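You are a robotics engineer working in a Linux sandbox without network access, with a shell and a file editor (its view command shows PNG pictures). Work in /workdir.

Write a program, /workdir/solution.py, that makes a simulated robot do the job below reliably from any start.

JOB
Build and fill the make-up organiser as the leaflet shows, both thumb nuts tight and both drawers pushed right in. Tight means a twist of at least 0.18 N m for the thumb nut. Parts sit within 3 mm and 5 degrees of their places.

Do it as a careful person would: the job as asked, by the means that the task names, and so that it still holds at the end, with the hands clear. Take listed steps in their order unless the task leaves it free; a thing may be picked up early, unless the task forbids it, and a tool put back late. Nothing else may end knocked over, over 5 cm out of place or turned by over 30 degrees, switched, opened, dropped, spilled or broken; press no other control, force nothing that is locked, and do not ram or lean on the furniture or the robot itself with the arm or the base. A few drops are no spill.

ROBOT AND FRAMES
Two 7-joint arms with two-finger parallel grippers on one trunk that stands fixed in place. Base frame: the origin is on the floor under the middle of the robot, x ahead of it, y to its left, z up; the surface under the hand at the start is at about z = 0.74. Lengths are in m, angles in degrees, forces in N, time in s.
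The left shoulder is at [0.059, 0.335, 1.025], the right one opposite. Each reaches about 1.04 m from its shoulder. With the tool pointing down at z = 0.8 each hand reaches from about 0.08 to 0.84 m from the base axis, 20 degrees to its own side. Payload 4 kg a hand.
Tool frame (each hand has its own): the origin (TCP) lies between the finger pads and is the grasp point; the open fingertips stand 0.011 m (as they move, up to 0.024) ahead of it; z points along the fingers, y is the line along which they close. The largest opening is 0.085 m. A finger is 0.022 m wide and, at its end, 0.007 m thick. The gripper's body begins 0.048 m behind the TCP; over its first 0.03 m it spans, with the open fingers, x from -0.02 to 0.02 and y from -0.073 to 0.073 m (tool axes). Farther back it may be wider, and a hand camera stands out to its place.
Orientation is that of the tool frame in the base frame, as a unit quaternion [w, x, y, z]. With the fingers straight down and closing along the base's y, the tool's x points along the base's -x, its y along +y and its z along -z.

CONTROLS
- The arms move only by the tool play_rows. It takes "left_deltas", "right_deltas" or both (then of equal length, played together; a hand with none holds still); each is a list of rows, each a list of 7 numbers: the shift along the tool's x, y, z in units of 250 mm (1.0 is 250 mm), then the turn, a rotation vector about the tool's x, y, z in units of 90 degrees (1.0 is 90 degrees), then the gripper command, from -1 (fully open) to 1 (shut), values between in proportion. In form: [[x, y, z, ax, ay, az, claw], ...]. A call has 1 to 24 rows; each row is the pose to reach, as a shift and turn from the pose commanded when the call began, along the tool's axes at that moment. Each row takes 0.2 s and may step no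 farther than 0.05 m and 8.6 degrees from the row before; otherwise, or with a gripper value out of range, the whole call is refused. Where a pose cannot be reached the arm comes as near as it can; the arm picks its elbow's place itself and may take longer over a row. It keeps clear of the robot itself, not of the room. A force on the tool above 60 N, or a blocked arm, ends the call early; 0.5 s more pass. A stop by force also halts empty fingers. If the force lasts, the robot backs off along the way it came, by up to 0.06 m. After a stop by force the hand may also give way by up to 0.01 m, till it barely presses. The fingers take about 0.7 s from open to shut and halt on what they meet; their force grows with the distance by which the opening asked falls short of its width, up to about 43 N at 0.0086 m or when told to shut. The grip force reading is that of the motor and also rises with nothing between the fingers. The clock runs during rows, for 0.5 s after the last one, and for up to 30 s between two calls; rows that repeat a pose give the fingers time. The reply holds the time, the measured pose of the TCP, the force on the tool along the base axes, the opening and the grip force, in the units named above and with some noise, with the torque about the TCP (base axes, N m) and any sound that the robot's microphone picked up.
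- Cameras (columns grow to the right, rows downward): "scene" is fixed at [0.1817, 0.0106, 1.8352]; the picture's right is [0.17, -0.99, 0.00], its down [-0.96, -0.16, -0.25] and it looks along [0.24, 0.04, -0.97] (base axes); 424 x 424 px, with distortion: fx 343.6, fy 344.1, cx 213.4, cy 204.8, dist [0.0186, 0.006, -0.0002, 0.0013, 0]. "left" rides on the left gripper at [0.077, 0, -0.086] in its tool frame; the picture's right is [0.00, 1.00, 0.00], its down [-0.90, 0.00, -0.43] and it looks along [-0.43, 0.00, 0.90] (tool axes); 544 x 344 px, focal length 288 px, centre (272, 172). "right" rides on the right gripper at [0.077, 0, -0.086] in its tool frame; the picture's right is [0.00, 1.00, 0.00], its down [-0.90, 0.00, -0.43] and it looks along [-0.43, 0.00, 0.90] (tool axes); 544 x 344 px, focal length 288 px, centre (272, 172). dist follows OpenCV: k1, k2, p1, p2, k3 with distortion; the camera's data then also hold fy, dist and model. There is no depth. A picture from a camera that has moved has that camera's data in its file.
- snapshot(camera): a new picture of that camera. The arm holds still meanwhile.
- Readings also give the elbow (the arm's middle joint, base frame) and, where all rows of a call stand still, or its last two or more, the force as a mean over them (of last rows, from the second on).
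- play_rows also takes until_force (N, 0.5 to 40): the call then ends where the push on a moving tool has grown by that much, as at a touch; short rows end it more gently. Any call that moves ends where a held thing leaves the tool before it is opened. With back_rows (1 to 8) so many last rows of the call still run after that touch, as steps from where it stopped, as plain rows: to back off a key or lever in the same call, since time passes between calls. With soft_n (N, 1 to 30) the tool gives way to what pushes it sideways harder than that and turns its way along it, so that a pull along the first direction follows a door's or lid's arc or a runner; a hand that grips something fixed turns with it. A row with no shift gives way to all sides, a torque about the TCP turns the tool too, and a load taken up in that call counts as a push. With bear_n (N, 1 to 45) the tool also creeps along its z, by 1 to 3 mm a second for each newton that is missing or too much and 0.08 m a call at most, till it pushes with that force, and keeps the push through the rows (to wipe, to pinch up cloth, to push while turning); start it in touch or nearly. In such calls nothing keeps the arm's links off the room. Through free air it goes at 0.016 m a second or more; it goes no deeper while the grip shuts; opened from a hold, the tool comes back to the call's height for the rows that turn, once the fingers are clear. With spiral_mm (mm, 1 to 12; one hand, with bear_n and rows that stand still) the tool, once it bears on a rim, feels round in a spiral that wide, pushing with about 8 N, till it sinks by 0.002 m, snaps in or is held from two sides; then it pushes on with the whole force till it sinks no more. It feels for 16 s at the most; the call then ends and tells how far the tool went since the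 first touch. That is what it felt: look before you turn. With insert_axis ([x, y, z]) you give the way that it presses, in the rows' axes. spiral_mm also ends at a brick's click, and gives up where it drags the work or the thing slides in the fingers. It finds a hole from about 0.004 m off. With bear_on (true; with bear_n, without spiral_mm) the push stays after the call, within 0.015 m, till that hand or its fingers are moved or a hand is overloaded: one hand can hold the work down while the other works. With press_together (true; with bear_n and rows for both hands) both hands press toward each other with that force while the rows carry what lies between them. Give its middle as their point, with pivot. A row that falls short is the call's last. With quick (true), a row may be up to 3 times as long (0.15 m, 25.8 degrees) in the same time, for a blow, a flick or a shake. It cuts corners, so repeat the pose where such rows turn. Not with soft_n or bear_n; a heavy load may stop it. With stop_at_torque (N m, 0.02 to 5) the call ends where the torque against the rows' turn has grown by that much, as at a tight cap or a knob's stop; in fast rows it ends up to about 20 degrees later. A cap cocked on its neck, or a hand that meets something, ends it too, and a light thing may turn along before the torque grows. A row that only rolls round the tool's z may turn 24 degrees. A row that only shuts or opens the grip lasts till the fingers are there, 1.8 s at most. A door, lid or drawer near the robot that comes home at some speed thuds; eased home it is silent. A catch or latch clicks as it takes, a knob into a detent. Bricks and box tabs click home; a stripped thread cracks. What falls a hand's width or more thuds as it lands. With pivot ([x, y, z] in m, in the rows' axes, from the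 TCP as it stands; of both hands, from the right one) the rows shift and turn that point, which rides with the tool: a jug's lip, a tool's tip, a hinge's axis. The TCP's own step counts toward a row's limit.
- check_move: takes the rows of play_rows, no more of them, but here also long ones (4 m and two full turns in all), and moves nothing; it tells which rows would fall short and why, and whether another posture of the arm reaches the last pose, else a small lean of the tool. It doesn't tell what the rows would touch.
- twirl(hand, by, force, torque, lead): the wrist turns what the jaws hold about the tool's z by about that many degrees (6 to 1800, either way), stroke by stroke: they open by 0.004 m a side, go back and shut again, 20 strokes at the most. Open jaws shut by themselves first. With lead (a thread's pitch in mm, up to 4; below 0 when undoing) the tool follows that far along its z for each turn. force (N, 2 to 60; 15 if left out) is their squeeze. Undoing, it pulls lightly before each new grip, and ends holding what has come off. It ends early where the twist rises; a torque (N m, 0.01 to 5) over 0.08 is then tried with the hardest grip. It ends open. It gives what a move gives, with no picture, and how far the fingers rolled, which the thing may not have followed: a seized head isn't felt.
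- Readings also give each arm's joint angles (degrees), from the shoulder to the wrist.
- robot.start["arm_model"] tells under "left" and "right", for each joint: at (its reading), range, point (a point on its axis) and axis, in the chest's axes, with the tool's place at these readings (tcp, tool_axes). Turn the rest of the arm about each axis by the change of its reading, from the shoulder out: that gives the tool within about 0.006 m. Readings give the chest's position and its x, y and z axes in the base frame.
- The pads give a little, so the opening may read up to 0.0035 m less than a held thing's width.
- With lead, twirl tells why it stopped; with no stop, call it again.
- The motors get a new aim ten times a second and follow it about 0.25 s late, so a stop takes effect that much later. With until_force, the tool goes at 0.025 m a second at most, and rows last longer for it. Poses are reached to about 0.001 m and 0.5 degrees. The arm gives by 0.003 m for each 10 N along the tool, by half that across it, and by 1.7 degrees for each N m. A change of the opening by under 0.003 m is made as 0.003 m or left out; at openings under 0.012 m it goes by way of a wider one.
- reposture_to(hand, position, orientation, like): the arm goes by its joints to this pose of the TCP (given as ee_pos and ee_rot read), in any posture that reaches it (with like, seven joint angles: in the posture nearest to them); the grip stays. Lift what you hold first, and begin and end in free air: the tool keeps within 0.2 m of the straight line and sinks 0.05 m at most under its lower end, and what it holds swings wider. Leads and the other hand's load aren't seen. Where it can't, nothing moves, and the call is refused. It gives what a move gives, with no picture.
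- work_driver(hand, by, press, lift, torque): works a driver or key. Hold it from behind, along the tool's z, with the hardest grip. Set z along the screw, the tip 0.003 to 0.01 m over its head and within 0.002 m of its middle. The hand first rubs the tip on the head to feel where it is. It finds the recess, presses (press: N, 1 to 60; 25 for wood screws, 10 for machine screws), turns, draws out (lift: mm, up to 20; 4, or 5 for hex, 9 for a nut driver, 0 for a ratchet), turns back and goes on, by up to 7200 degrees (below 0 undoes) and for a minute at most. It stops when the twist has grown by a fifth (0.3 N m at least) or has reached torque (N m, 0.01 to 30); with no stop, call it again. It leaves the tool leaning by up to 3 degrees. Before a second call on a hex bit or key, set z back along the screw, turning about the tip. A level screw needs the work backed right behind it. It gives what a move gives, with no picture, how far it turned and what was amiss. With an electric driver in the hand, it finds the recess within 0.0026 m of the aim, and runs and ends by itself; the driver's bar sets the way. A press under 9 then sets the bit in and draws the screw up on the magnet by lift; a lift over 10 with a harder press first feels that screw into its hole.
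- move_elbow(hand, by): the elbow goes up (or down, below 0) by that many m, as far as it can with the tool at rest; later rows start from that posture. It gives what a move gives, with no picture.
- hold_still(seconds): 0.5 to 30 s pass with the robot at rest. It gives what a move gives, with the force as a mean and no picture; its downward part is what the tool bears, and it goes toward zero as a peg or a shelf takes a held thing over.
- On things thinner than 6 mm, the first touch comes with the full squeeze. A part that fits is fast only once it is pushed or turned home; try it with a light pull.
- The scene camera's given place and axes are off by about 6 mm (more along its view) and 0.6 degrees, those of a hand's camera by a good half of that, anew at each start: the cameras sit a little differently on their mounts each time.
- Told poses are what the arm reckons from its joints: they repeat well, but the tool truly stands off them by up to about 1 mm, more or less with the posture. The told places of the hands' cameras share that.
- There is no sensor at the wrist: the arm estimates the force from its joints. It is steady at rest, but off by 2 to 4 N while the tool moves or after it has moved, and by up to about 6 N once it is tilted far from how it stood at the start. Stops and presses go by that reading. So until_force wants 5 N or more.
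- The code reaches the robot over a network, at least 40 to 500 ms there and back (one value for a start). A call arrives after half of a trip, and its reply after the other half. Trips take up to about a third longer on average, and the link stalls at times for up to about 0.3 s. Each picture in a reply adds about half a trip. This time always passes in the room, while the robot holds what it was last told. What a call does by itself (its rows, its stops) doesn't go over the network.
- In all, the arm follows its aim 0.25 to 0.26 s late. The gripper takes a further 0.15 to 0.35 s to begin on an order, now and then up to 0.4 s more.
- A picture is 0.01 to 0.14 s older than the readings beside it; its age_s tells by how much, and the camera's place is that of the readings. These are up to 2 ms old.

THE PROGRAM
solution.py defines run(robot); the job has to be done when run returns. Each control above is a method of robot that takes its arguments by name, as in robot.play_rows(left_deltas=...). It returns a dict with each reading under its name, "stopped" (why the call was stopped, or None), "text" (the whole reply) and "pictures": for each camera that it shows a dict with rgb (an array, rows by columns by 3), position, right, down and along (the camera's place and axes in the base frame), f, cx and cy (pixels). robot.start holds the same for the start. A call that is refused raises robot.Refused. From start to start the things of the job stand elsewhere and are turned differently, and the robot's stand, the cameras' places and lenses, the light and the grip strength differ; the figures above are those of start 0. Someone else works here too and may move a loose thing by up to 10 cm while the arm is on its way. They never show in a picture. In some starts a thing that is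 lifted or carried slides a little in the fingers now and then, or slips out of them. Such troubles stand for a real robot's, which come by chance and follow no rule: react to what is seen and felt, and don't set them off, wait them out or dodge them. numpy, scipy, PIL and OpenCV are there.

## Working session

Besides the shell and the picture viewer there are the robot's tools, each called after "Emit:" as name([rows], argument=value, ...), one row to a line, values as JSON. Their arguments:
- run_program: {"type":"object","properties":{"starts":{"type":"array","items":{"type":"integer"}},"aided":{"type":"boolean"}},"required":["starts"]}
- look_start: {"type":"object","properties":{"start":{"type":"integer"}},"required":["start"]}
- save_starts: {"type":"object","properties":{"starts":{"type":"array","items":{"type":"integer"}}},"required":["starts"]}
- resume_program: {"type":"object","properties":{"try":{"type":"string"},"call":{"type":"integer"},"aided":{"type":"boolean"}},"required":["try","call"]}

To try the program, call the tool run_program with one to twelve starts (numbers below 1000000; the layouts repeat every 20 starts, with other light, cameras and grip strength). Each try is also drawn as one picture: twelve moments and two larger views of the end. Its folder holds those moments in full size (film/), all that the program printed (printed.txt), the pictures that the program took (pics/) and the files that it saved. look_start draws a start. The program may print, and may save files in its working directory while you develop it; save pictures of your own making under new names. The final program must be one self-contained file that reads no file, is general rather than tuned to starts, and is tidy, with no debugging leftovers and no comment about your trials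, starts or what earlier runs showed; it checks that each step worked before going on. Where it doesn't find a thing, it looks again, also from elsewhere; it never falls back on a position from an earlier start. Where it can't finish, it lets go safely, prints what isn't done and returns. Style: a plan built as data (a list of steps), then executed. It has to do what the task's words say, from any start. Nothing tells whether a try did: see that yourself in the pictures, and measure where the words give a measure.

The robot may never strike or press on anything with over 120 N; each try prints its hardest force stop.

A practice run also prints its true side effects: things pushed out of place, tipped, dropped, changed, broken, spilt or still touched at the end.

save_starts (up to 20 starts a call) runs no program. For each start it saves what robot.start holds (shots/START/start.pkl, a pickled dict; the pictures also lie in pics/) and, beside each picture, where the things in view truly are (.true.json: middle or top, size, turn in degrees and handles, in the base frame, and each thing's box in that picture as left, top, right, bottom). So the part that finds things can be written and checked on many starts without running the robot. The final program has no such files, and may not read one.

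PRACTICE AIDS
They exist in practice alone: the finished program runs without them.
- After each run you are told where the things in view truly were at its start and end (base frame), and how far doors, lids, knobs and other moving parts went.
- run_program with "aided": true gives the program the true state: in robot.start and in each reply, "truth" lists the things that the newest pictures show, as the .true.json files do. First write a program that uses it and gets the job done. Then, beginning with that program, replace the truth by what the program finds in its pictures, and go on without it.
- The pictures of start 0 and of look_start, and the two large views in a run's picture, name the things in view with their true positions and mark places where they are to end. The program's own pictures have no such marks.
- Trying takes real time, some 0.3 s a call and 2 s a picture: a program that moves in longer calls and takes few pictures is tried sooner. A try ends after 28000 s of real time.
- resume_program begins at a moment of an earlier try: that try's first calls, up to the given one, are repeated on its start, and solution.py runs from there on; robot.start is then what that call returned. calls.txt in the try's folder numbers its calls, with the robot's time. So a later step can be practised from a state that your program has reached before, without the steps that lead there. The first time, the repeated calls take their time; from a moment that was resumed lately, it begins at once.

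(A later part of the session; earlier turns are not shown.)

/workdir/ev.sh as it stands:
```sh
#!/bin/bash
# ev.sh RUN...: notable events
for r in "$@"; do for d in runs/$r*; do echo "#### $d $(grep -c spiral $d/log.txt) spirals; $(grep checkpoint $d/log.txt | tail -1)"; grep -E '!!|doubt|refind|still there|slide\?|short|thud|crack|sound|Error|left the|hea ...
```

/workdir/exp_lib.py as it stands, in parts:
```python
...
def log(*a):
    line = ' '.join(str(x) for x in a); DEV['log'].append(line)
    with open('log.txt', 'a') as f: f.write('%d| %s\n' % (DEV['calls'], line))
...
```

```bash
cd /workdir; for s in 0 1 2 3 4 5; do W=150 N=22 ./ev.sh 024_start$s/; done 2>&1 | cut -c1-150
```

```text
grep: runs/024_start0/calls.log/log.txt: Not a directory
grep: runs/024_start0/calls.log/log.txt: Not a directory
#### runs/024_start0/calls.log  spirals; 
grep: runs/024_start0/calls.log/log.txt: Not a directory
grep: runs/024_start0/calls.txt/log.txt: Not a directory
grep: runs/024_start0/calls.txt/log.txt: Not a directory
#### runs/024_start0/calls.txt  spirals; 
grep: runs/024_start0/calls.txt/log.txt: Not a directory
grep: runs/024_start0/film/log.txt: No such file or directory
grep: runs/024_start0/film/log.txt: No such file or directory
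#### runs/024_start0/film  spirals; 
grep: runs/024_start0/film/log.txt: No such file or directory
grep: runs/024_start0/film.png/log.txt: Not a directory
grep: runs/024_start0/film.png/log.txt: Not a directory
#### runs/024_start0/film.png  spirals; 
grep: runs/024_start0/film.png/log.txt: Not a directory
grep: runs/024_start0/log.txt/log.txt: Not a directory
grep: runs/024_start0/log.txt/log.txt: Not a directory
#### runs/024_start0/log.txt  spirals; 
grep: runs/024_start0/log.txt/log.txt: Not a directory
grep: runs/024_start0/pics/log.txt: No such file or directory
grep: runs/024_start0/pics/log.txt: No such file or directory
#### runs/024_start0/pics  spirals; 
grep: runs/024_start0/pics/log.txt: No such file or directory
grep: runs/024_start0/printed.txt/log.txt: Not a directory
grep: runs/024_start0/printed.txt/log.txt: Not a directory
#### runs/024_start0/printed.txt  spirals; 
grep: runs/024_start0/printed.txt/log.txt: Not a directory
grep: runs/024_start0/shots.pkl/log.txt: Not a directory
grep: runs/024_start0/shots.pkl/log.txt: Not a directory
#### runs/024_start0/shots.pkl  spirals; 
grep: runs/024_start0/shots.pkl/log.txt: Not a directory
grep: runs/024_start0/solution.py/log.txt: Not a directory
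grep: runs/024_start0/solution.py/log.txt: Not a directory
#### runs/024_start0/solution.py  spirals; 
grep: runs/024_start0/solution.py/log.txt: Not a directory
grep: runs/024_start0/states.pkl/log.txt: Not a directory
grep: runs/024_start0/states.pkl/log.txt: Not a directory
#### runs/024_start0/states.pkl  spirals; 
grep: runs/024_start0/states.pkl/log.txt: Not a directory
grep: runs/024_start1/calls.log/log.txt: Not a directory
grep: runs/024_start1/calls.log/log.txt: Not a directory
#### runs/024_start1/calls.log  spirals; 
grep: runs/024_start1/calls.log/log.txt: Not a directory
grep: runs/024_start1/calls.txt/log.txt: Not a directory
grep: runs/024_start1/calls.txt/log.txt: Not a directory
#### runs/024_start1/calls.txt  spirals; 
grep: runs/024_start1/calls.txt/log.txt: Not a directory
grep: runs/024_start1/film/log.txt: No such file or directory
grep: runs/024_start1/film/log.txt: No such file or directory
#### runs/024_start1/film  spirals; 
grep: runs/024_start1/film/log.txt: No such file or directory
grep: runs/024_start1/film.png/log.txt: Not a directory
grep: runs/024_start1/film.png/log.txt: Not a directory
#### runs/024_start1/film.png  spirals; 
grep: runs/024_start1/film.png/log.txt: Not a directory
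grep: runs/024_start1/log.txt/log.txt: Not a directory
grep: runs/024_start1/log.txt/log.txt: Not a directory
#### runs/024_start1/log.txt  spirals; 
grep: runs/024_start1/log.txt/log.txt: Not a directory
grep: runs/024_start1/pics/log.txt: No such file or directory
grep: runs/024_start1/pics/log.txt: No such file or directory
#### runs/024_start1/pics  spirals; 
grep: runs/024_start1/pics/log.txt: No such file or directory
grep: runs/024_start1/printed.txt/log.txt: Not a directory
grep: runs/024_start1/printed.txt/log.txt: Not a directory
#### runs/024_start1/printed.txt  spirals; 
grep: runs/024_start1/printed.txt/log.txt: Not a directory
grep: runs/024_start1/shots.pkl/log.txt: Not a directory
grep: runs/024_start1/shots.pkl/log.txt: Not a directory
#### runs/024_start1/shots.pkl  spirals; 
grep: runs/024_start1/shots.pkl/log.txt: Not a directory
grep: runs/024_start1/solution.py/log.txt: Not a directory
grep: runs/024_start1/solution.py/log.txt: Not a directory
#### runs/024_start1/solution.py  spirals; 
grep: runs/024_start1/solution.py/log.txt: Not a directory
grep: runs/024_start1/states.pkl/log.txt: Not a directory
grep: runs/024_start1/states.pkl/log.txt: Not a directory
#### runs/024_start1/states.pkl  spirals; 
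grep: runs/024_start1/states.pkl/log.txt: Not a directory
grep: runs/024_start2/calls.log/log.txt: Not a directory
grep: runs/024_start2/calls.log/log.txt: Not a directory
#### runs/024_start2/calls.log  spirals; 
grep: runs/024_start2/calls.log/log.txt: Not a directory
grep: runs/024_start2/calls.txt/log.txt: Not a directory
grep: runs/024_start2/calls.txt/log.txt: Not a directory
#### runs/024_start2/calls.txt  spirals; 
grep: runs/024_start2/calls.txt/log.txt: Not a directory
grep: runs/024_start2/film/log.txt: No such file or directory
grep: runs/024_start2/film/log.txt: No such file or directory
#### runs/024_start2/film  spirals; 
grep: runs/024_start2/film/log.txt: No such file or directory
grep: runs/024_start2/film.png/log.txt: Not a directory
grep: runs/024_start2/film.png/log.txt: Not a directory
#### runs/024_start2/film.png  spirals; 
grep: runs/024_start2/film.png/log.txt: Not a directory
grep: runs/024_start2/log.txt/log.txt: Not a directory
grep: runs/024_start2/log.txt/log.txt: Not a directory
#### runs/024_start2/log.txt  spirals; 
grep: runs/024_start2/log.txt/log.txt: Not a directory
grep: runs/024_start2/pics/log.txt: No such file or directory
grep: runs/024_start2/pics/log.txt: No such file or directory
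#### runs/024_start2/pics  spirals; 
grep: runs/024_start2/pics/log.txt: No such file or directory
grep: runs/024_start2/printed.txt/log.txt: Not a directory
grep: runs/024_start2/printed.txt/log.txt: Not a directory
#### runs/024_start2/printed.txt  spirals; 
grep: runs/024_start2/printed.txt/log.txt: Not a directory
grep: runs/024_start2/shots.pkl/log.txt: Not a directory
grep: runs/024_start2/shots.pkl/log.txt: Not a directory
#### runs/024_start2/shots.pkl  spirals; 
grep: runs/024_start2/shots.pkl/log.txt: Not a directory
grep: runs/024_start2/solution.py/log.txt: Not a directory
grep: runs/024_start2/solution.py/log.txt: Not a directory
#### runs/024_start2/solution.py  spirals; 
grep: runs/024_start2/solution.py/log.txt: Not a directory
grep: runs/024_start2/states.pkl/log.txt: Not a directory
grep: runs/024_start2/states.pkl/log.txt: Not a directory
#### runs/024_start2/states.pkl  spirals; 
grep: runs/024_start2/states.pkl/log.txt: Not a directory
grep: runs/024_start3/calls.log/log.txt: Not a directory
grep: runs/024_start3/calls.log/log.txt: Not a directory
#### runs/024_start3/calls.log  spirals; 
grep: runs/024_start3/calls.log/log.txt: Not a directory
grep: runs/024_start3/calls.txt/log.txt: Not a directory
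grep: runs/024_start3/calls.txt/log.txt: Not a directory
#### runs/024_start3/calls.txt  spirals; 
grep: runs/024_start3/calls.txt/log.txt: Not a directory
grep: runs/024_start3/film/log.txt: No such file or directory
grep: runs/024_start3/film/log.txt: No such file or directory
#### runs/024_start3/film  spirals; 
grep: runs/024_start3/film/log.txt: No such file or directory
grep: runs/024_start3/film.png/log.txt: Not a directory
grep: runs/024_start3/film.png/log.txt: Not a directory
#### runs/024_start3/film.png  spirals; 
grep: runs/024_start3/film.png/log.txt: Not a directory
grep: runs/024_start3/log.txt/log.txt: Not a directory
grep: runs/024_start3/log.txt/log.txt: Not a directory
#### runs/024_start3/log.txt  spirals; 
grep: runs/024_start3/log.txt/log.txt: Not a directory
grep: runs/024_start3/pics/log.txt: No such file or directory
grep: runs/024_start3/pics/log.txt: No such file or directory
#### runs/024_start3/pics  spirals; 
grep: runs/024_start3/pics/log.txt: No such file or directory
grep: runs/024_start3/printed.txt/log.txt: Not a directory
grep: runs/024_start3/printed.txt/log.txt: Not a directory
#### runs/024_start3/printed.txt  spirals; 
grep: runs/024_start3/printed.txt/log.txt: Not a directory
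grep: runs/024_start3/shots.pkl/log.txt: Not a directory
grep: runs/024_start3/shots.pkl/log.txt: Not a directory
#### runs/024_start3/shots.pkl  spirals; 
grep: runs/024_start3/shots.pkl/log.txt: Not a directory
grep: runs/024_start3/solution.py/log.txt: Not a directory
grep: runs/024_start3/solution.py/log.txt: Not a directory
#### runs/024_start3/solution.py  spirals; 
grep: runs/024_start3/solution.py/log.txt: Not a directory
grep: runs/024_start3/states.pkl/log.txt: Not a directory
grep: runs/024_start3/states.pkl/log.txt: Not a directory
#### runs/024_start3/states.pkl  spirals; 
grep: runs/024_start3/states.pkl/log.txt: Not a directory
grep: runs/024_start4/calls.log/log.txt: Not a directory
grep: runs/024_start4/calls.log/log.txt: Not a directory
#### runs/024_start4/calls.log  spirals; 
grep: runs/024_start4/calls.log/log.txt: Not a directory
grep: runs/024_start4/calls.txt/log.txt: Not a directory
grep: runs/024_start4/calls.txt/log.txt: Not a directory
#### runs/024_start4/calls.txt  spirals; 
grep: runs/024_start4/calls.txt/log.txt: Not a directory
grep: runs/024_start4/film/log.txt: No such file or directory
grep: runs/024_start4/film/log.txt: No such file or directory
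#### runs/024_start4/film  spirals; 
grep: runs/024_start4/film/log.txt: No such file or directory
grep: runs/024_start4/film.png/log.txt: Not a directory
grep: runs/024_start4/film.png/log.txt: Not a directory
#### runs/024_start4/film.png  spirals; 
grep: runs/024_start4/film.png/log.txt: Not a directory
grep: runs/024_start4/log.txt/log.txt: Not a directory
grep: runs/024_start4/log.txt/log.txt: Not a directory
#### runs/024_start4/log.txt  spirals; 
grep: runs/024_start4/log.txt/log.txt: Not a directory
grep: runs/024_start4/pics/log.txt: No such file or directory
grep: runs/024_start4/pics/log.txt: No such file or directory
#### runs/024_start4/pics  spirals; 
grep: runs/024_start4/pics/log.txt: No such file or directory
grep: runs/024_start4/printed.txt/log.txt: Not a directory
grep: runs/024_start4/printed.txt/log.txt: Not a directory
#### runs/024_start4/printed.txt  spirals; 
grep: runs/024_start4/printed.txt/log.txt: Not a directory
grep: runs/024_start4/shots.pkl/log.txt: Not a directory
grep: runs/024_start4/shots.pkl/log.txt: Not a directory
#### runs/024_start4/shots.pkl  spirals; 
grep: runs/024_start4/shots.pkl/log.txt: Not a directory
grep: runs/024_start4/solution.py/log.txt: Not a directory
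grep: runs/024_start4/solution.py/log.txt: Not a directory
#### runs/024_start4/solution.py  spirals; 
grep: runs/024_start4/solution.py/log.txt: Not a directory
grep: runs/024_start4/states.pkl/log.txt: Not a directory
grep: runs/024_start4/states.pkl/log.txt: Not a directory
#### runs/024_start4/states.pkl  spirals; 
grep: runs/024_start4/states.pkl/log.txt: Not a directory
grep: runs/024_start5/calls.log/log.txt: Not a directory
grep: runs/024_start5/calls.log/log.txt: Not a directory
#### runs/024_start5/calls.log  spirals; 
grep: runs/024_start5/calls.log/log.txt: Not a directory
grep: runs/024_start5/calls.txt/log.txt: Not a directory
grep: runs/024_start5/calls.txt/log.txt: Not a directory
#### runs/024_start5/calls.txt  spirals; 
grep: runs/024_start5/calls.txt/log.txt: Not a directory
grep: runs/024_start5/film/log.txt: No such file or directory
grep: runs/024_start5/film/log.txt: No such file or directory
#### runs/024_start5/film  spirals; 
grep: runs/024_start5/film/log.txt: No such file or directory
grep: runs/024_start5/film.png/log.txt: Not a directory
grep: runs/024_start5/film.png/log.txt: Not a directory
#### runs/024_start5/film.png  spirals; 
grep: runs/024_start5/film.png/log.txt: Not a directory
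grep: runs/024_start5/log.txt/log.txt: Not a directory
grep: runs/024_start5/log.txt/log.txt: Not a directory
#### runs/024_start5/log.txt  spirals; 
grep: runs/024_start5/log.txt/log.txt: Not a directory
grep: runs/024_start5/pics/log.txt: No such file or directory
grep: runs/024_start5/pics/log.txt: No such file or directory
#### runs/024_start5/pics  spirals; 
grep: runs/024_start5/pics/log.txt: No such file or directory
grep: runs/024_start5/printed.txt/log.txt: Not a directory
grep: runs/024_start5/printed.txt/log.txt: Not a directory
#### runs/024_start5/printed.txt  spirals; 
grep: runs/024_start5/printed.txt/log.txt: Not a directory
grep: runs/024_start5/shots.pkl/log.txt: Not a directory
grep: runs/024_start5/shots.pkl/log.txt: Not a directory
#### runs/024_start5/shots.pkl  spirals; 
grep: runs/024_start5/shots.pkl/log.txt: Not a directory
grep: runs/024_start5/solution.py/log.txt: Not a directory
grep: runs/024_start5/solution.py/log.txt: Not a directory
#### runs/024_start5/solution.py  spirals; 
grep: runs/024_start5/solution.py/log.txt: Not a directory
grep: runs/024_start5/states.pkl/log.txt: Not a directory
grep: runs/024_start5/states.pkl/log.txt: Not a directory
#### runs/024_start5/states.pkl  spirals; 
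grep: runs/024_start5/states.pkl/log.txt: Not a directory
```

```bash
cd /workdir && cat > ev.sh <<'E'
#!/bin/bash
# ev.sh RUN...: notable events (RUN = 024 or 024_start1)
for r in "$@"; do if [ -d runs/$r ]; then ds=runs/$r; else ds=$(ls -d runs/${r}_*); fi; for d in $ds; do echo "#### $d $(grep -c spiral $d/log.txt) spirals; $(grep checkpoint $d/log.txt | tail -1)"; grep -E "${P:-!!|doubt|refind|still there|slide\?|short|thud|crack|sound|Error|left the|heard}" $d/log.txt | sed -e 's/  */ /g' -e 's/\[ /[/g' | cut -c1-${W:-170} | uniq -c -f1 | sed -e 's/^ *1 //' -e 's/^ *//' | head -${N:-14}; done; done
E
cat > lg.sh <<'E'
#!/bin/bash
# lg.sh RUN [from-pattern]
if [ -d runs/$1 ]; then d=runs/$1; else d=$(ls -d runs/$1* | head -1); fi
cat $d/log.txt | sed -n "/${2:-.}/,\$p" | grep -v 'note play_rows .*force on the tool changed' | grep -v 'note move_elbow' | sed -e 's/  */ /g' -e 's/\[ /[/g' | cut -c1-${W:-230} | head -${N:-60}
E
P='!!|refind' W=130 N=16 ./ev.sh 024_start{0,1,2,3,4,5}
```

```text
#### runs/024_start0 5 spirals; 944| == checkpoint end clock 2208.7 real 1553
248| !! DROP divider [430.55 34.1 908.69 1.77 0.7 -129.21]
249| !! trouble dropped on purpose
263| refind divider [404.75 23.19 758.19 53.22 15.38 30.1 ] moved [29.58 -12.78 -149.76 10.03 74.54 144.87]
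274| !! trouble the fingers didn't close on the divider
286| refind divider [414.75 10.6 752.05 51.26 14.24 38.79] moved [0.9 -12.04 9.93 -2.47 3.11 7.38]
410| !! DROP nut [459.05 175.4 884.1 0.06 0.44 -26.98]
411| !! trouble dropped on purpose
425| refind nut [395.16 119.15 740. 0. 0. 100.33] moved [-30.14 -78.63 -143.34 -0.59 -0.34 127.46]
490| !! DROP nut [377.19 -246.26 890.2 -0.93 -0.65 -140.36]
491| !! trouble dropped on purpose
506| refind nut [350.45 -271.81 740. 0. 0. -74.22] moved [34.32 2.06 -150.63 0.29 0.88 66.14]
670| !! DROP cup [639.65 -61.47 917.21 0.4 -0.42 -86.29]
671| !! trouble dropped on purpose
688| refind cup [665.17 -248.12 778.48 64.07 -71.54 65.96] moved [187.81 11.71 -138.83 121.25 -10.06 123.5 ]
750| !! DROP cup [603.36 -233.31 885.67 -0.52 0.05 140.64]
751| !! trouble dropped on purpose
#### runs/024_start1 0 spirals; 946| == checkpoint end clock 3330.9 real 2184
327| !! DROP nut [642.64 -80.42 894.77 -0.07 -0.47 -61.32]
330| !! trouble dropped on purpose
344| refind nut [619.21 -105.22 739.99 0. -0. -13.85] moved [9.29 -32.86 -154.56 0.01 0.47 47.47]
3 428| !! trouble the thumb nut 1 doesn't get tight
521| !! trouble the right arm didn't get where it should
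524| !! trouble the right arm was stopped: stopped in row 1 (right hand): the force on the tool passed its limit at 61 N (the read
527| !! trouble the right arm didn't get where it should
529| !! trouble the right arm was stopped: stopped in row 1 (right hand): the arm was blocked; the commanded pose is now the measu
532| !! trouble the right arm didn't get where it should
534| !! trouble the right arm was stopped: stopped in row 1 (right hand): the arm was blocked; the commanded pose is now the measu
537| !! trouble the right arm didn't get where it should
537| !! FAILED thumb nut 1 the right arm didn't get where it should
624| !! DROP drawer [710.92 26.23 812. 0.12 0.02 105.58]
627| !! trouble dropped on purpose
643| refind drawer [744.95 44.27 740.91 -0.54 1.43 98.75] moved [8.12 -37.81 -70.76 0.64 1.21 -6.83]
789| !! DROP cup [546.46 159.24 869.48 0.33 -0.17 -74.55]
#### runs/024_start2 1 spirals; 788| == checkpoint end clock 1344.6 real 1175
282| !! DROP deck [427.64 71.29 899.89 -0.1 0.17 -90.43]
283| !! trouble dropped on purpose
296| refind deck [366.84 101.55 750.98 0. 0. 87.96] moved [-29.71 -60.57 -149.41 -0.06 -0.27 178.39]
301| !! trouble the deck isn't where it was
313| refind deck [364.27 100.8 747.32 12.77 12.37 87.3 ] moved [-0.85 2.54 -3.67 16.09 0.02 -0.03]
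313| !! trouble there is no way to bring a deck to its place
323| refind deck [363.92 100.77 747.41 12.79 12.37 87.34] moved [-0.04 0.36 -0.01 0.01 0. 0.04]
323| !! trouble there is no way to bring a deck to its place
334| refind deck [364.03 100.71 747.41 12.8 12.37 87.24] moved [-0.05 -0.1 0.03 0.01 -0.02 -0.09]
334| !! trouble there is no way to bring a deck to its place
345| refind deck [364.17 100.59 747.4 12.81 12.4 87.28] moved [-0.12 -0.14 0.03 0.02 0.02 0.04]
345| !! trouble there is no way to bring a deck to its place
355| refind deck [364.02 100.88 747.45 12.82 12.41 87.3 ] moved [0.28 0.17 0. 0.01 0. 0.02]
355| !! trouble there is no way to bring a deck to its place
366| refind deck [363.82 100.9 747.46 12.83 12.41 87.22] moved [0.02 0.19 -0.04 0.01 -0.01 -0.07]
366| !! trouble there is no way to bring a deck to its place
#### runs/024_start3 2 spirals; 1477| == checkpoint end clock 3365.3 real 2330
245| !! DROP divider [575.88 -133.66 887.66 -5.15 1.88 138.93]
246| !! trouble dropped on purpose
260| refind divider [542.19 -256.64 775.81 9.1 135.37 106.08] moved [-46.63 114.95 -115.64 98.97 26.78 23.68]
367| !! DROP nut [583.99 122.8 924.49 -0.05 0.01 -58.85]
368| !! trouble dropped on purpose
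383| refind nut [529.07 186.65 739.99 0. -0. 111.39] moved [-83.05 -13.76 -184.39 0.03 -0.06 170.25]
444| !! trouble the thumb nut 1 doesn't get tight
455| !! trouble the left arm didn't get where it should
458| !! trouble the left arm was stopped: stopped in row 1 (left hand): the force on the tool passed its limit at 66 N (the readin
461| !! trouble the left arm didn't get where it should
464| !! trouble the left arm was stopped: stopped in row 1 (left hand): the force on the tool passed its limit at 66 N (the readin
467| !! trouble the left arm didn't get where it should
470| !! trouble the left arm was stopped: stopped in row 1 (left hand): the force on the tool passed its limit at 64 N (the readin
473| !! trouble the left arm didn't get where it should
475| !! trouble the left arm was stopped: stopped in row 1 (left hand): the arm was blocked; the commanded pose is now the measure
478| !! trouble the left arm didn't get where it should
#### runs/024_start4 2 spirals; 1430| == checkpoint end clock 6858.3 real 4123
147| !! DROP wall [474.88 160.68 800.34 -0.25 0.25 -83.35]
149| !! trouble dropped on purpose
163| refind wall [476.51 159.99 756.27 0.02 -0.17 -83.06] moved [0.78 1.57 -44.21 0.33 -0.12 0.29]
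343| !! DROP nut [423.66 350.39 962.22 0.12 0.11 36.6 ]
344| !! trouble dropped on purpose
357| refind nut [440.86 337.35 818.15 -165.39 -63.26 -7.89] moved [6.35 -20.92 -144.11 -178.71 -8.37 -9.01]
377| !! trouble the nut can't be brought to its place in this grip
9 463| !! trouble the thumb nut 1 doesn't get tight
727| !! FAILED thumb nut 1 the thumb nut 1 doesn't get tight
743| !! DROP nut [457.19 12.99 884.76 0.06 0.13 -116.67]
746| !! trouble dropped on purpose
761| refind nut [526.48 -81.64 759.69 43.81 -60.48 102.85] moved [53.07 104.55 -124.55 -76.47 -5.77 -110.92]
761| !! trouble there is no way to bring a nut to its place
817| refind nut [241.25 -591.05 752.22 60.03 -82.04 -82.04] moved [-83.24 384.04 431.86 -98.98 -91.62 -92.21]
822| !! trouble the nut isn't where it was
834| refind nut [211.39 -799.86 752.22 58.2 -84.26 -84.26] moved [208.06 0. -34.71 0. -3.12 0. ]
#### runs/024_start5 0 spirals; 881| == checkpoint trouble clock 1641.5 real 1341
175| !! DROP wall [708.04 242.43 906.91 -0.77 0.84 -77.28]
176| !! trouble dropped on purpose
190| refind wall [710.99 359.81 752.99 79.53 67.31 -89.71] moved [-113.1 31.54 -153.59 18.46 89.92 -31.36]
190| !! trouble there is no way to bring a wall to its place
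200| refind wall [710.8 359.66 753.21 79.57 67.29 -89.74] moved [-0.19 -0.17 0.21 0.04 0.01 0. ]
200| !! trouble there is no way to bring a wall to its place
212| refind wall [711.12 359.68 753.22 79.51 67.33 -89.69] moved [-0.06 0.29 -0.12 -0.07 -0.01 -0. ]
212| !! trouble there is no way to bring a wall to its place
222| refind wall [711.18 359.79 753.12 79.4 67.42 -89.6 ] moved [0.1 0.04 -0.12 -0.14 -0.02 -0.01]
222| !! trouble there is no way to bring a wall to its place
233| refind wall [710.68 359.56 753.17 79.4 67.43 -89.61] moved [0.01 -0.4 0.37 0. 0. -0.01]
233| !! trouble there is no way to bring a wall to its place
243| refind wall [710.85 359.8 753.43 79.63 67.27 -89.81] moved [-0.27 0.04 -0.28 0.29 0.05 0. ]
243| !! trouble there is no way to bring a wall to its place
254| refind wall [711.29 359.63 753.36 79.54 67.33 -89.73] moved [-0.01 0.47 0.02 -0.12 -0.02 0. ]
254| !! trouble there is no way to bring a wall to its place
```

```bash
cd /workdir && for s in 0 1 2 3 4 5 6 7 8 9 10 11; do echo "## $s"; grep -E '!! (DROP|FAILED|trouble [^d])|checkpoint [a-z]* ?[a-z0-9]* ?[0-9]* clock' runs/024_start$s/log.txt | grep -v 'checkpoint' | sed -e 's/  */ /g' -e 's/\[.*//' -e 's/!! //' -e 's/trouble //' -e 's/: stopped.*//' | awk '{n=$1; $1=""; if (seen[$0]++ < 1 || $0 ~ /DROP/) printf "%s%s;", n, $0} END {print ""}'; done | cut -c1-900
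```

```text
## 0
248| DROP divider;274| the fingers didn't close on the divider;410| DROP nut;490| DROP nut;670| DROP cup;750| DROP cup;841| DROP lipstick;
## 1
327| DROP nut;428| the thumb nut 1 doesn't get tight;521| the right arm didn't get where it should;524| the right arm was stopped;537| FAILED thumb nut 1 the right arm didn't get where it should;624| DROP drawer;789| DROP cup;
## 2
282| DROP deck;301| the deck isn't where it was;313| there is no way to bring a deck to its place;410| FAILED deck there is no way to bring a deck to its place;486| DROP drawer;570| DROP cup;721| DROP lipstick;
## 3
245| DROP divider;367| DROP nut;444| the thumb nut 1 doesn't get tight;455| the left arm didn't get where it should;458| the left arm was stopped;478| FAILED thumb nut 1 the left arm didn't get where it should;532| the drawer isn't where it was;725| the right arm was stopped;781| the cup is nowhere to be seen;1330| FAILED cup 2 the cup is nowhere to be seen;
## 4
147| DROP wall;343| DROP nut;377| the nut can't be brought to its place in this grip;463| the thumb nut 1 doesn't get tight;727| FAILED thumb nut 1 the thumb nut 1 doesn't get tight;743| DROP nut;761| there is no way to bring a nut to its place;822| the nut isn't where it was;893| the fingers didn't close on the nut;1027| FAILED thumb nut 2 there is no way to bring a nut to its place;1102| DROP drawer;1183| DROP cup;1247| DROP cup;
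## 5
175| DROP wall;190| there is no way to bring a wall to its place;296| FAILED wall 4 there is no way to bring a wall to its place;413| DROP deck;441| the deck isn't where it was;453| there is no way to bring a deck to its place;546| FAILED deck there is no way to bring a deck to its place;557| there is no way to bring a drawer to its place;710| FAILED drawer 1 there is no way to bring a drawer to its place;881| FAILED drawer 2 there is no way to bring a drawer to its place;
## 6
348| DROP nut;408| the nut can't be brought to its place in this grip;489| DROP nut;508| there is no way to bring a nut to its place;614| FAILED thumb nut 2 there is no way to bring a nut to its place;735| DROP cup;
## 7
341| DROP nut;408| there is no way to bring a nut to its place;530| FAILED thumb nut 2 there is no way to bring a nut to its place;557| DROP drawer;639| DROP drawer;740| DROP cup;
## 8
331| DROP nut;430| the thumb nut 1 doesn't get tight;617| DROP nut;694| the thumb nut 2 doesn't get tight;991| FAILED thumb nut 2 the thumb nut 2 doesn't get tight;1006| DROP drawer;1031| the fingers met something on their way to the drawer;1056| the left arm was stopped;1136| DROP drawer;1248| DROP cup;1275| the cup isn't where it was;1312| the fingers met something on their way to the cup;1343| the cup is the other way up;
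## 9
91| DROP wall;378| DROP nut;461| DROP nut;480| there is no way to bring a nut to its place;583| FAILED thumb nut 2 there is no way to bring a nut to its place;659| DROP drawer;690| the drawer isn't in the hand as it was;698| there is no free way for the right hand;706| the drawer isn't where it was;778| FAILED drawer 2 the drawer isn't where it was;802| DROP cup;852| the left arm was stopped;890| the base isn't where it was;936| DROP cup;1029| DROP lipstick;
## 10
179| DROP wall;194| there is no way to bring a wall to its place;297| FAILED wall 4 there is no way to bring a wall to its place;309| there is no way to bring a mirror to its place;424| FAILED mirror panel there is no way to bring a mirror to its place;455| wall 2 doesn't stand as it was put;591| FAILED wall 2 there is no way to bring a wall to its place;602| there is no way to bring a divider to its place;724| FAILED divider there is no way to bring a divider to its place;
## 11
321| DROP nut;400| DROP nut;420| the nut isn't where it was;453| there is no way to bring a nut to its place;482| the nut can't be brought to its place in this grip;493| the nut isn't in the hand as it was;538| FAILED thumb nut 2 there is no way to bring a nut to its place;564| DROP drawer;673| the drawer isn't where it was;808| DROP cup;874| DROP cup;
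```

```bash
cd /workdir && cat src/d_fit.py
```

```text
# ---------------------------------------------------------------- fitting parts to pictures

class View:
    """A hand camera's picture, with the poses and openings of both hands when it was taken."""

    def __init__(self, picture, hand, tools, gaps, mounts):
        self.hand, self.tools, self.gaps, self.mounts = hand, tools, gaps, mounts
        self.rgb = np.asarray(picture["rgb"], np.float32)
        self.smooth = cv2.GaussianBlur(self.rgb, (0, 0), 0.7)
        self.focal = picture["f"]
        self.centre = np.array([picture["cx"], picture["cy"]]) - 0.5
        self.size = np.array(self.rgb.shape[1::-1])
        self.error = np.eye(4)
        self.grippers = {name: gripper_shape(round(gaps[name] / MM), name != hand) for name in HANDS}

    def camera(self, thing=None):
        """The camera's pose; the arm's own error doesn't count for what this hand holds."""
        riding = thing is not None and thing.holder == self.hand
        return self.tools[self.hand] @ (np.eye(4) if riding else self.error) @ self.mounts[self.hand]

    def pixels(self, local):
        return self.focal * local[..., :2] / np.maximum(local[..., 2:], 1e-4) + self.centre

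    def project(self, points):
        return self.pixels(apply(inv(self.camera()), points))

    def inside(self, pixels, margin=3):
        return ((pixels >= margin) & (pixels < self.size - 1 - margin)).all(-1)

    def blockers(self, things, seen):
        """What may stand between the camera and the thing `seen`: shapes, their poses and how much to grow them."""
        return ([(thing.shape, thing.placed(self.tools), -0.0002 if thing is seen else 0.0004) for thing in things]
                + [(self.grippers[name], self.tools[name], 0.0008 if name == self.hand else 0.004) for name in HANDS])


def hidden(points, eye, blockers):
    """Which of the points lie behind one of the blockers, as seen from one eye or from an eye for each."""
    behind = np.zeros(len(points), bool)
    for shape, pose, grow in blockers:
        back = inv(pose)
        start = apply(back, points)
        ray = apply(back, eye) - start
        ray[np.abs(ray) < 1e-9] = 1e-9
        near = ~behind & crosses(start, ray, shape.bounds, grow)
        if near.any():
            behind[near] = crosses(start[near], ray[near], shape.boxes, grow)
    return behind


def crosses(start, ray, boxes, grow):
    """Whether each ray meets any of the boxes between its start and nine tenths of its length."""
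    first = (boxes[None, :, :, 0] - grow - start[:, None]) / ray[:, None]
    second = (boxes[None, :, :, 1] + grow - start[:, None]) / ray[:, None]
    enter, leave = np.minimum(first, second).max(2), np.maximum(first, second).min(2)
    return ((leave > np.maximum(enter, 0.008)) & (enter < 0.9)).any(1)


def sample(image, pixels):
    shape = pixels.shape[:-1]
    flatted = pixels.reshape(-1, 2).astype(np.float32)
    padded = np.vstack([flatted, np.zeros((-len(flatted) % 256 + 256, 2), np.float32)]).reshape(-1, 256, 2)
    values = cv2.remap(image, padded, None, cv2.INTER_LINEAR, borderMode=cv2.BORDER_REPLICATE)
    return values.reshape(-1, *image.shape[2:])[:len(flatted)].reshape(*shape, *image.shape[2:])


class Sighting:
    """The edge points of one thing that one view should show, and where the picture has them.

    Its grain is how many pixels an edge may be off: more than one where the camera is very near.
    """

    def __init__(self, thing, view, scene):
        self.thing, self.view = thing, view
        pose, camera = thing.placed(view.tools), view.camera(thing)
        self.points, self.tangents, self.groups = thing.shape.edges(apply(inv(pose), camera[:3, 3]))
        self.project()
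        self.keep(view.inside(self.pixels, 4) & (self.local[:, 2] > 0.03) & (self.stretch > 0.25))
        scene = [thing] + [other for other in scene if other is not thing]
        self.keep(~hidden(apply(pose, self.points), camera[:3, 3], view.blockers(scene, thing)))
        self.keep(~self.crowded())
        self.grain = max(1.0, 0.15 / np.median(np.r_[self.local[:, 2], 1.0]))

    def keep(self, mask):
        self.points, self.tangents, self.groups = self.points[mask], self.tangents[mask], self.groups[mask]
        self.project()

    def project(self):
        view = self.view
        self.relative = inv(view.camera(self.thing)) @ self.thing.placed(view.tools)
        self.local = apply(self.relative, self.points)
        self.pixels = view.pixels(self.local)
        along = view.pixels(self.local + 1e-4 * self.tangents @ self.relative[:3, :3].T) - self.pixels
        self.stretch = np.linalg.norm(along, axis=1) * self.local[:, 2] / view.focal / 1e-4
        self.along = unit(along)
        self.normals = self.along[:, ::-1] * (1, -1)

    def spacing(self, other):
        """How many pixels each point of another sighting lies across from each of these, where they run side by side."""
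        step = other.pixels[None] - self.pixels[:, None]
        beside = np.abs(np.einsum("ijk,ik->ij", step, self.along)) < (7 if other is self else 10)
        parallel = np.abs(self.along @ other.along.T) > 0.95
        return np.where(beside & parallel, np.abs(np.einsum("ijk,ik->ij", step, self.normals)), np.inf)

    def crowded(self):
        """Points with another edge so close beside them that the two blur into one; an outline outshines a crease."""
        across, outline = self.spacing(self), self.groups >= OUTLINE
        return ((across > 0.35) & (across < 2.6) & (self.groups[:, None] != self.groups) & (outline[:, None] <= outline)).any(1)

    def search(self, radius):
        """Look along each point's normal for the likeliest edge within `radius` pixels."""
        offsets = np.arange(-radius - 1, radius + 1.01, 0.5)
        grid = (self.pixels[:, None, None] + offsets[None, :, None, None] * self.normals[:, None, None]
                + np.array([-1.0, 0, 1.0])[None, None, :, None] * self.along[:, None, None])
        profile = sample(self.view.smooth, grid).mean(2)
        contrast = (np.linalg.norm(profile[:, 2:] - profile[:, :-2], axis=2)
                    / np.sqrt(np.linalg.norm(profile[:, 1:-1], axis=2) + 40))
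        middle, before, after = contrast[:, 1:-1], contrast[:, :-2], contrast[:, 2:]
        peaks = (middle >= before) & (middle > after) & (middle > 0.3)
        merit = peaks * np.sqrt(middle) * np.exp(-0.5 * (offsets[2:-2] / (0.7 * radius)) ** 2)
        best = (np.arange(len(merit)), merit.argmax(1))
        bend = np.minimum(before[best] + after[best] - 2 * middle[best], -1e-6)
        found = offsets[2:-2][best[1]] + 0.25 * (before[best] - after[best]) / bend
        self.strength = np.where(peaks[best], np.minimum(middle[best] / 1.2, 1.0), 0.0)
        self.found = self.pixels + np.where(peaks[best], found, 0)[:, None] * self.normals

    def misses(self):
        self.project()
        return ((self.found - self.pixels) * self.normals).sum(1)

    def swelling(self):
        """How each point's picture moves along its normal if the part is a little larger than its model."""
        return ((self.pixels - self.pixels.mean(0)) * self.normals).sum(1) * 0.0004 / self.thing.shape.radius

    def slopes(self, origin):
        """How each point's picture moves along its normal with a twist in the frame `origin` (camera axes)."""
        depth = self.local[:, 2]
        gradient = self.view.focal / depth[:, None] * np.c_[self.normals, -(self.normals * self.local[:, :2]).sum(1) / depth]
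        gradient, points = gradient @ origin[:3, :3], apply(inv(origin), self.local)
        return np.hstack([gradient, np.cross(points, gradient)])


def spread(x, y, z, about_x, about_y, about_z):
    """Standard deviations of a pose, given in mm and degrees."""
    return np.r_[np.array([x, y, z]) * MM, np.radians([about_x, about_y, about_z])]


STANDING = spread(20, 20, 0.03, 0.01, 0.01, 20)
SLID = spread(3, 3, 0.3, 0.05, 0.05, 2)
JOLTED = spread(1.5, 1.5, 3, 1.5, 1.5, 1.5)
TUMBLED = spread(5, 5, 5, 5, 5, 5)
ARM_ERROR = spread(0.3, 0.3, 0.3, 0.04, 0.04, 0.04)
MOUNT_ERROR = spread(3, 3, 3, 0.4, 0.4, 0.4)


def fit(freedom, views, scene, radii=(5, 3, 2, 1.5), calibrate=False, priors=None, riders=()):
    """Move things (thing: standard deviations) till their edges lie on those in the views.

    The edges of `riders` count for the things that hold them. The last view is taken as true, the
    others may be off by the arm's error. With `calibrate` the cameras' mounts move too. A held
    thing's edges don't count where those of another could be taken for them. Gives for each thing
    the share of its edge points that were found.
    """
    things = list(freedom)
    watched = things + [rider for rider in riders if rider not in freedom]
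    hands = sorted({view.hand for view in views}) if calibrate else []
    mounts = views[0].mounts
    for view in views:
        view.error = np.eye(4)
    loose = views if calibrate else views[:-1]
    blocks = things + loose + hands
    pivots = {thing: thing.pivot() for thing in things}
    origins = {thing: (priors or {}).get(thing, thing.pose) for thing in things}
    arm_errors = [ARM_ERROR * (1 if calibrate or view.hand == views[-1].hand else 4) for view in loose]
    stiffness = np.concatenate([freedom[thing] for thing in things] + arm_errors + [MOUNT_ERROR] * len(hands)) ** -2.0
    for radius in radii:
        sightings = [Sighting(thing, view, scene) for thing in watched for view in views]
        for held, other in product(sightings, sightings):
            if held.view is other.view and held.thing.holder in HANDS and other.thing is not held.thing:
                held.keep(~(held.spacing(other) < radius + 1).any(1))
        sightings = [sighting for sighting in sightings if len(sighting.points)]
        for sighting in sightings:
            sighting.search(max(radius, round(3 * sighting.grain) / 2))
        for scale in radius * np.array([1.0, 0.6, 0.4, 0.3]):
            errors = [inv(pivots[thing]) @ thing.pose @ inv(origins[thing]) @ pivots[thing] for thing in things]
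            errors += [view.error for view in loose] + [inv(CAMERA_MOUNT) @ mounts[hand] for hand in hands]
            normal = np.diag(stiffness)
            pull = -stiffness * np.concatenate([to_vector(error) for error in errors])
            for sighting in sightings:
                thing, view, misses = sighting.thing, sighting.view, sighting.misses()
                columns = {}
                for mover in (thing, thing.holder):
                    if mover in freedom:
                        pivot = mover.placed(view.tools) @ inv(mover.pose) @ pivots[mover]
                        columns[blocks.index(mover)] = sighting.slopes(inv(view.camera(thing)) @ pivot)
                if view in loose and thing.holder != view.hand:
                    columns[blocks.index(view)] = -sighting.slopes(inv(mounts[view.hand]))
                if calibrate:
                    columns[blocks.index(view.hand)] = -sighting.slopes(np.eye(4))
                weights = sighting.strength / (1 + (misses / max(scale, 0.45 * sighting.grain)) ** 2) ** 2
                weights /= 0.3 ** 2 + 0.12 ** 2 * np.bincount(sighting.groups, weights)[sighting.groups]
                slopes = np.hstack(list(columns.values()))
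                index = np.concatenate([np.arange(6 * block, 6 * block + 6) for block in columns])
                swelling = sighting.swelling()
                weighted = slopes.T * weights
                weighted -= np.outer(weighted @ swelling, weights * swelling) / (weights @ swelling ** 2 + 1)
                normal[np.ix_(index, index)] += weighted @ slopes
                pull[index] += weighted @ misses
            for block, step in zip(blocks, np.linalg.solve(normal, pull).reshape(-1, 6)):
                if isinstance(block, Thing):
                    block.pose = pivots[block] @ from_vector(step) @ inv(pivots[block]) @ block.pose
                elif isinstance(block, View):
                    block.error = block.error @ from_vector(step)
                else:
                    mounts[block] = mounts[block] @ from_vector(step)
    shares = {}
    for thing in things:
        own = [s for s in sightings if s.thing is thing or s.thing.holder is thing and s.thing not in freedom]
        hits = np.concatenate([(np.abs(s.misses()) < s.grain) & (s.strength > 0) for s in own] + [np.zeros(0)])
        shares[thing] = hits.sum() / max(len(hits), 15)
    return shares


def best_fit(thing, poses, freedom, views, scene, radii=(4, 3, 2, 1.5), riders=()):
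    """Fit a thing from each of these poses and keep the best outcome; the first has a head start. Gives its share."""
    outcomes = []
    for thing.pose in poses:
        share = fit({thing: freedom}, views, scene, radii, riders=riders)[thing]
        outcomes.append((share + 0.06 * (not outcomes), share, thing.pose))
    _, share, thing.pose = max(outcomes, key=lambda outcome: outcome[0])
    return share


def nearby(pose):
    """A pose and those a wall's thickness beside it, from which a fit may settle on other edges."""
    return [pose @ at(x, y, 0) for x, y in product((0, -2.4, 2.4), repeat=2)]


def edge_share(thing, pose, views, scene, radius):
    """How well the views have edges within `radius` pixels of those of a thing at this pose."""
    thing.pose, hits = pose, [np.zeros(0)]
    for view in views:
        sighting = Sighting(thing, view, scene)
        if len(sighting.points):
            sighting.search(radius)
            hits.append(sighting.strength * np.exp(-(sighting.misses() / radius) ** 2))
    return np.concatenate(hits).sum() / max(sum(map(len, hits)), 15)


def in_sight(thing, views, scene):
    """Whether the views should show enough of a thing to judge its pose."""
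    return sum(len(Sighting(thing, view, scene).points) for view in views) >= 24


def seems_gone(thing, view, scene):
    """Whether a view should show a thing plainly but has few of its edges."""
    sighting = Sighting(thing, view, scene)
    if len(sighting.points) < 0.3 * len(thing.shape.points) or sighting.local[:, 2].mean() > 0.55:
        return False
    sighting.search(2.5)
    return (sighting.strength > 0).mean() < 0.25
```

```bash
cd /workdir && N=75 W=170 ./lg.sh 024_start1 'DROP nut'; cat vw.py | head -40
```

```text
327| !! DROP nut [642.64 -80.42 894.77 -0.07 -0.47 -61.32]
330| !! trouble dropped on purpose
330| == checkpoint trouble clock 522.4 real 469
331| doubt nut gold
344| below 0.39 [4.93 3.83 1.37 4.72 -2.88 0.01]
344| located False 0.68 0.93 [619.21 -105.22 739.99 0. -0. -13.85]
344| refind nut [619.21 -105.22 739.99 0. -0. -13.85] moved [9.29 -32.86 -154.56 0.01 0.47 47.47]
348| refit: not in sight nut
352| refit nut 0.65 [-1.12 0.69 -0.02 -0. -0. -0. ]
353| grasp right nut err [1.39 -0.71 0.37 -0.19 -0.02 -0.08] gap 0.0248 26 [3.65 -6.32 28.05 -81.04 -140.36 -14.29]
356| slide? 0.77 0.94 [-3.1 -0.29 4.32 0.05 1.1 -0. ]
356| measure nut 1 0.94 held [-2.13 -0.01 4.42 0.02 1.01 0.01] 0.0248
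361| measure nut 1 0.82 held [-2.09 -0.38 4.44 0.05 0.84 -0. ] 0.0248
368| refit nut 0.82 [-0.91 1.19 -0.03 -0. 0. -0. ]
372| refit nut 0.73 [-0.81 1.11 -0.04 -0. 0. 0. ]
373| grasp right nut err [1.63 0.35 0.11 0.1 -0.06 -0.1 ] gap 0.0248 26 [0. 0. 26.83 90. 155.88 0. ]
376| no slide 0.78 0.81 [-3.23 0.09 5.97 0.01 -1.58 0. ]
376| measure nut 1 0.78 held [1.37 -0.17 0.07 0.02 -1.84 -0. ] 0.0248
376| == checkpoint held thumb nut 1 clock 596.1 real 523
383| base 0.93 [-0.11 -0.1 0.11 0. -0.04 0.14]
383| slide? 0.72 0.83 [-2.29 0.04 5.05 0.07 -2.75 0. ]
383| measure nut 2 0.83 held [-0.25 0.03 4.14 0.03 -4.01 0. ] 0.0248
384| advance [0. 0. 30.] [0.08 0.52 30.35 0.01 -0.07 0.22] [1.3, 1.3, -2.3]
387| base 0.91 [0.08 -0.13 0.15 0.01 -0.01 -0.11]
387| measure nut 2 0.84 held [-0.19 0.02 4.07 0.04 -4.09 0. ] 0.0248
388| advance [0. 0. 16.] [0.04 0.9 15.91 0.1 -0.03 0.32] [1.6, -0.5, -1.1]
391| base 0.91 [0.13 -0.32 0. -0.01 -0.02 -0.03]
391| no slide 0.8 0.81 [-0.14 -0.09 -0.04 0. 0.32 0. ]
391| measure nut 2 0.8 held [-0.32 0.03 3.81 0.03 -2.9 0. ] 0.0248
392| advance [0. 0. 5.] [-0.43 -0.03 4.87 0.05 0.03 -0.12] [0.4, -1.2, 0.1]
393| == checkpoint let go thumb nut 1 clock 620.7 real 551
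397| note twirl right None ['fingers rolled: 720.0', 'strokes: 6']
399| base 0.99 [0.09 0.08 0.07 -0.02 -0. 0.06]
399| inspect thumb nut 1 0.43 0.47 [-0.2 0.35 -0.14 -1.45 1.27 0. ]
401| note twirl right None ['fingers rolled: 720.0', 'strokes: 6']
403| base 0.95 [-0.14 0.17 0.04 -0.01 0. -0.01]
403| inspect thumb nut 1 0.34 0.46 [-0.84 0.48 4.93 -1.3 3.55 0. ]
405| note twirl right None ['fingers rolled: 720.0', 'strokes: 6']
407| base 0.97 [0.29 0.03 0.11 -0.02 0.01 0.04]
407| inspect thumb nut 1 0.42 0.48 [-0.23 -0.24 5.69 -0.65 1.04 -0.01]
409| note twirl right None ['fingers rolled: 720.0', 'strokes: 6']
411| base 0.98 [-0.08 -0.11 -0. -0.02 0.01 -0.03]
411| inspect thumb nut 1 0.47 0.76 [-0.41 -0.65 -2.38 0.22 -2.03 0. ]
413| note twirl right None ['fingers rolled: 720.0', 'strokes: 6']
415| base 0.96 [0.08 0.08 -0.17 -0. 0.01 0.04]
415| inspect thumb nut 1 0.29 0.81 [-0.47 0.11 -2.61 0.06 -2.59 -0. ]
417| note twirl right None ['fingers rolled: 720.0', 'strokes: 6']
419| base 0.96 [-0.19 0.26 -0.03 0. 0.02 0.02]
419| inspect thumb nut 1 0.51 0.86 [-0.14 -0.25 -3.03 -0.39 -2.19 -0.01]
421| note twirl right None ['fingers rolled: 720.0', 'strokes: 6']
423| base 0.96 [0.2 -0.24 -0.1 -0.01 0.01 0.02]
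423| inspect thumb nut 1 0.38 0.85 [-0.57 0.5 -3.3 0.35 -2.76 0. ]
425| note twirl right None ['fingers rolled: 720.0', 'strokes: 6']
427| base 0.96 [0.04 0.36 -0.03 0. 0.03 0.04]
427| inspect thumb nut 1 0.53 0.86 [0.16 -0.27 -3.16 0.19 -2.93 -0. ]
428| !! trouble the thumb nut 1 doesn't get tight
428| == checkpoint trouble clock 1125.7 real 838
430| note twirl right None ['fingers rolled: 720.0', 'strokes: 6']
432| base 0.94 [-0.04 -0.28 -0.07 -0.01 0.02 -0.02]
432| inspect thumb nut 1 0.31 0.85 [-0.2 0.35 -3.51 -0.96 -2.21 -0.03]
434| note twirl right None ['fingers rolled: 720.0', 'strokes: 6']
436| base 0.94 [0.12 0.26 -0.17 -0. 0.01 -0.02]
436| inspect thumb nut 1 0.33 0.84 [-0.32 0.13 -3.86 -0.88 -1.81 -0.03]
438| note twirl right None ['fingers rolled: 720.0', 'strokes: 6']
440| base 0.96 [-0.14 -0.33 -0.1 -0. 0.02 0.02]
440| inspect thumb nut 1 0.41 0.88 [-0.76 -0.06 -4.12 -1.1 -0.53 -0.04]
442| note twirl right None ['fingers rolled: 720.0', 'strokes: 6']
444| base 0.92 [-0.01 0.38 0.04 -0. 0.02 -0.02]
444| inspect thumb nut 1 0.39 0.81 [-0.34 0.13 -3.11 -0.96 -1.57 -0.03]
446| note twirl right None ['fingers rolled: 720.0', 'strokes: 6']
448| base 0.96 [-0. -0.13 0.04 0.01 0.02 -0.01]
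448| inspect thumb nut 1 0.43 0.88 [-0.46 -0.22 -3.8 -0.74 -1.5 -0.03]
450| note twirl right None ['fingers rolled: 720.0', 'strokes: 6']
452| base 0.98 [0.09 -0.36 -0.15 0.04 0. 0.02]
452| inspect thumb nut 1 0.38 0.87 [-0.49 -0.21 -3.61 -0.56 -2.12 -0.02]
"""vw.py RUN call[:kind[:zoom[:pad]]]...  overlay of the model (as it was at the NEXT look, or that look with suffix b) on pictures"""
from devlib import *
S=load(sys.argv[1]); ims=[]
def world(s):
    th=[Thing(k,p,c) for k,c,p,h in s['things']]
    for t,(k,c,p,h) in zip(th,s['things']): t.holder=th[h] if isinstance(h,int) else h
    return th
for a in sys.argv[2:]:
    f=a.split(':'); before=f[0].endswith('b'); c=int(f[0].rstrip('b')); i=min(range(len(S)),key=lambda i:abs(S[i]['call']-c)); s=S[i]
    nxt=next((x for x in S[i:] if x['call']>s['call']+1),s); th=world(s if before else nxt); v=views2([s],s['mounts'])[0]
    kind=f[1] if len(f)>1 else ''; z=int(f[2]) if len(f)>2 else 1; pad=int(f[3]) if len(f)>3 else 30
    sel=[t for t in th if t.kind==kind]
    if sel:
        sel=[min(sel,key=lambda t:min(np.linalg.norm(t.placed(v.tools)[:3,3]-v.tools[h][:3,3]) for h in HANDS))]
        px=v.project(apply(sel[0].placed(v.tools),sel[0].shape.surface(.01))); lo=np.maximum(px.min(0)-pad,0).astype(int)*z; hi=np.maximum(px.max(0)+pad,5).astype(int)*z
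    im=draw(v,[t for t in th if len(t.shape.points) and (t in sel or t.kind=='base' or t.holder is th[0] or not kind)] if kind!='raw' else [],th,z=z,crop=False)[::-1,::-1]
    if sel: im=im[lo[1]:hi[1],lo[0]:hi[0]]
    ims.append(im)
sheet_out(ims,W=max(1100,min(1660,sum(i.shape[1]+4 for i in ims))))
```

```bash
cd /workdir && OMP_NUM_THREADS=1 python vw.py 024_start1 344:nut:8:12 352:nut:4:15 356:nut:3:20 368:nut:4:20 372:nut:3:20 376:nut:3:20 383:nut:6:20 390:nut:6:20 399:nut:3:20 427:nut:3:20 2>&1 | tail -3; grep -n "grasp.*nut" runs/023_start59/log.txt | cut -c1-60
```

```text
184:315|    grasp left nut err [-0.02 -0.32  0.49 -0.09 -0.0
223:385|    grasp right nut err [-0.09  0.17  0.73  0.1  -0.
```

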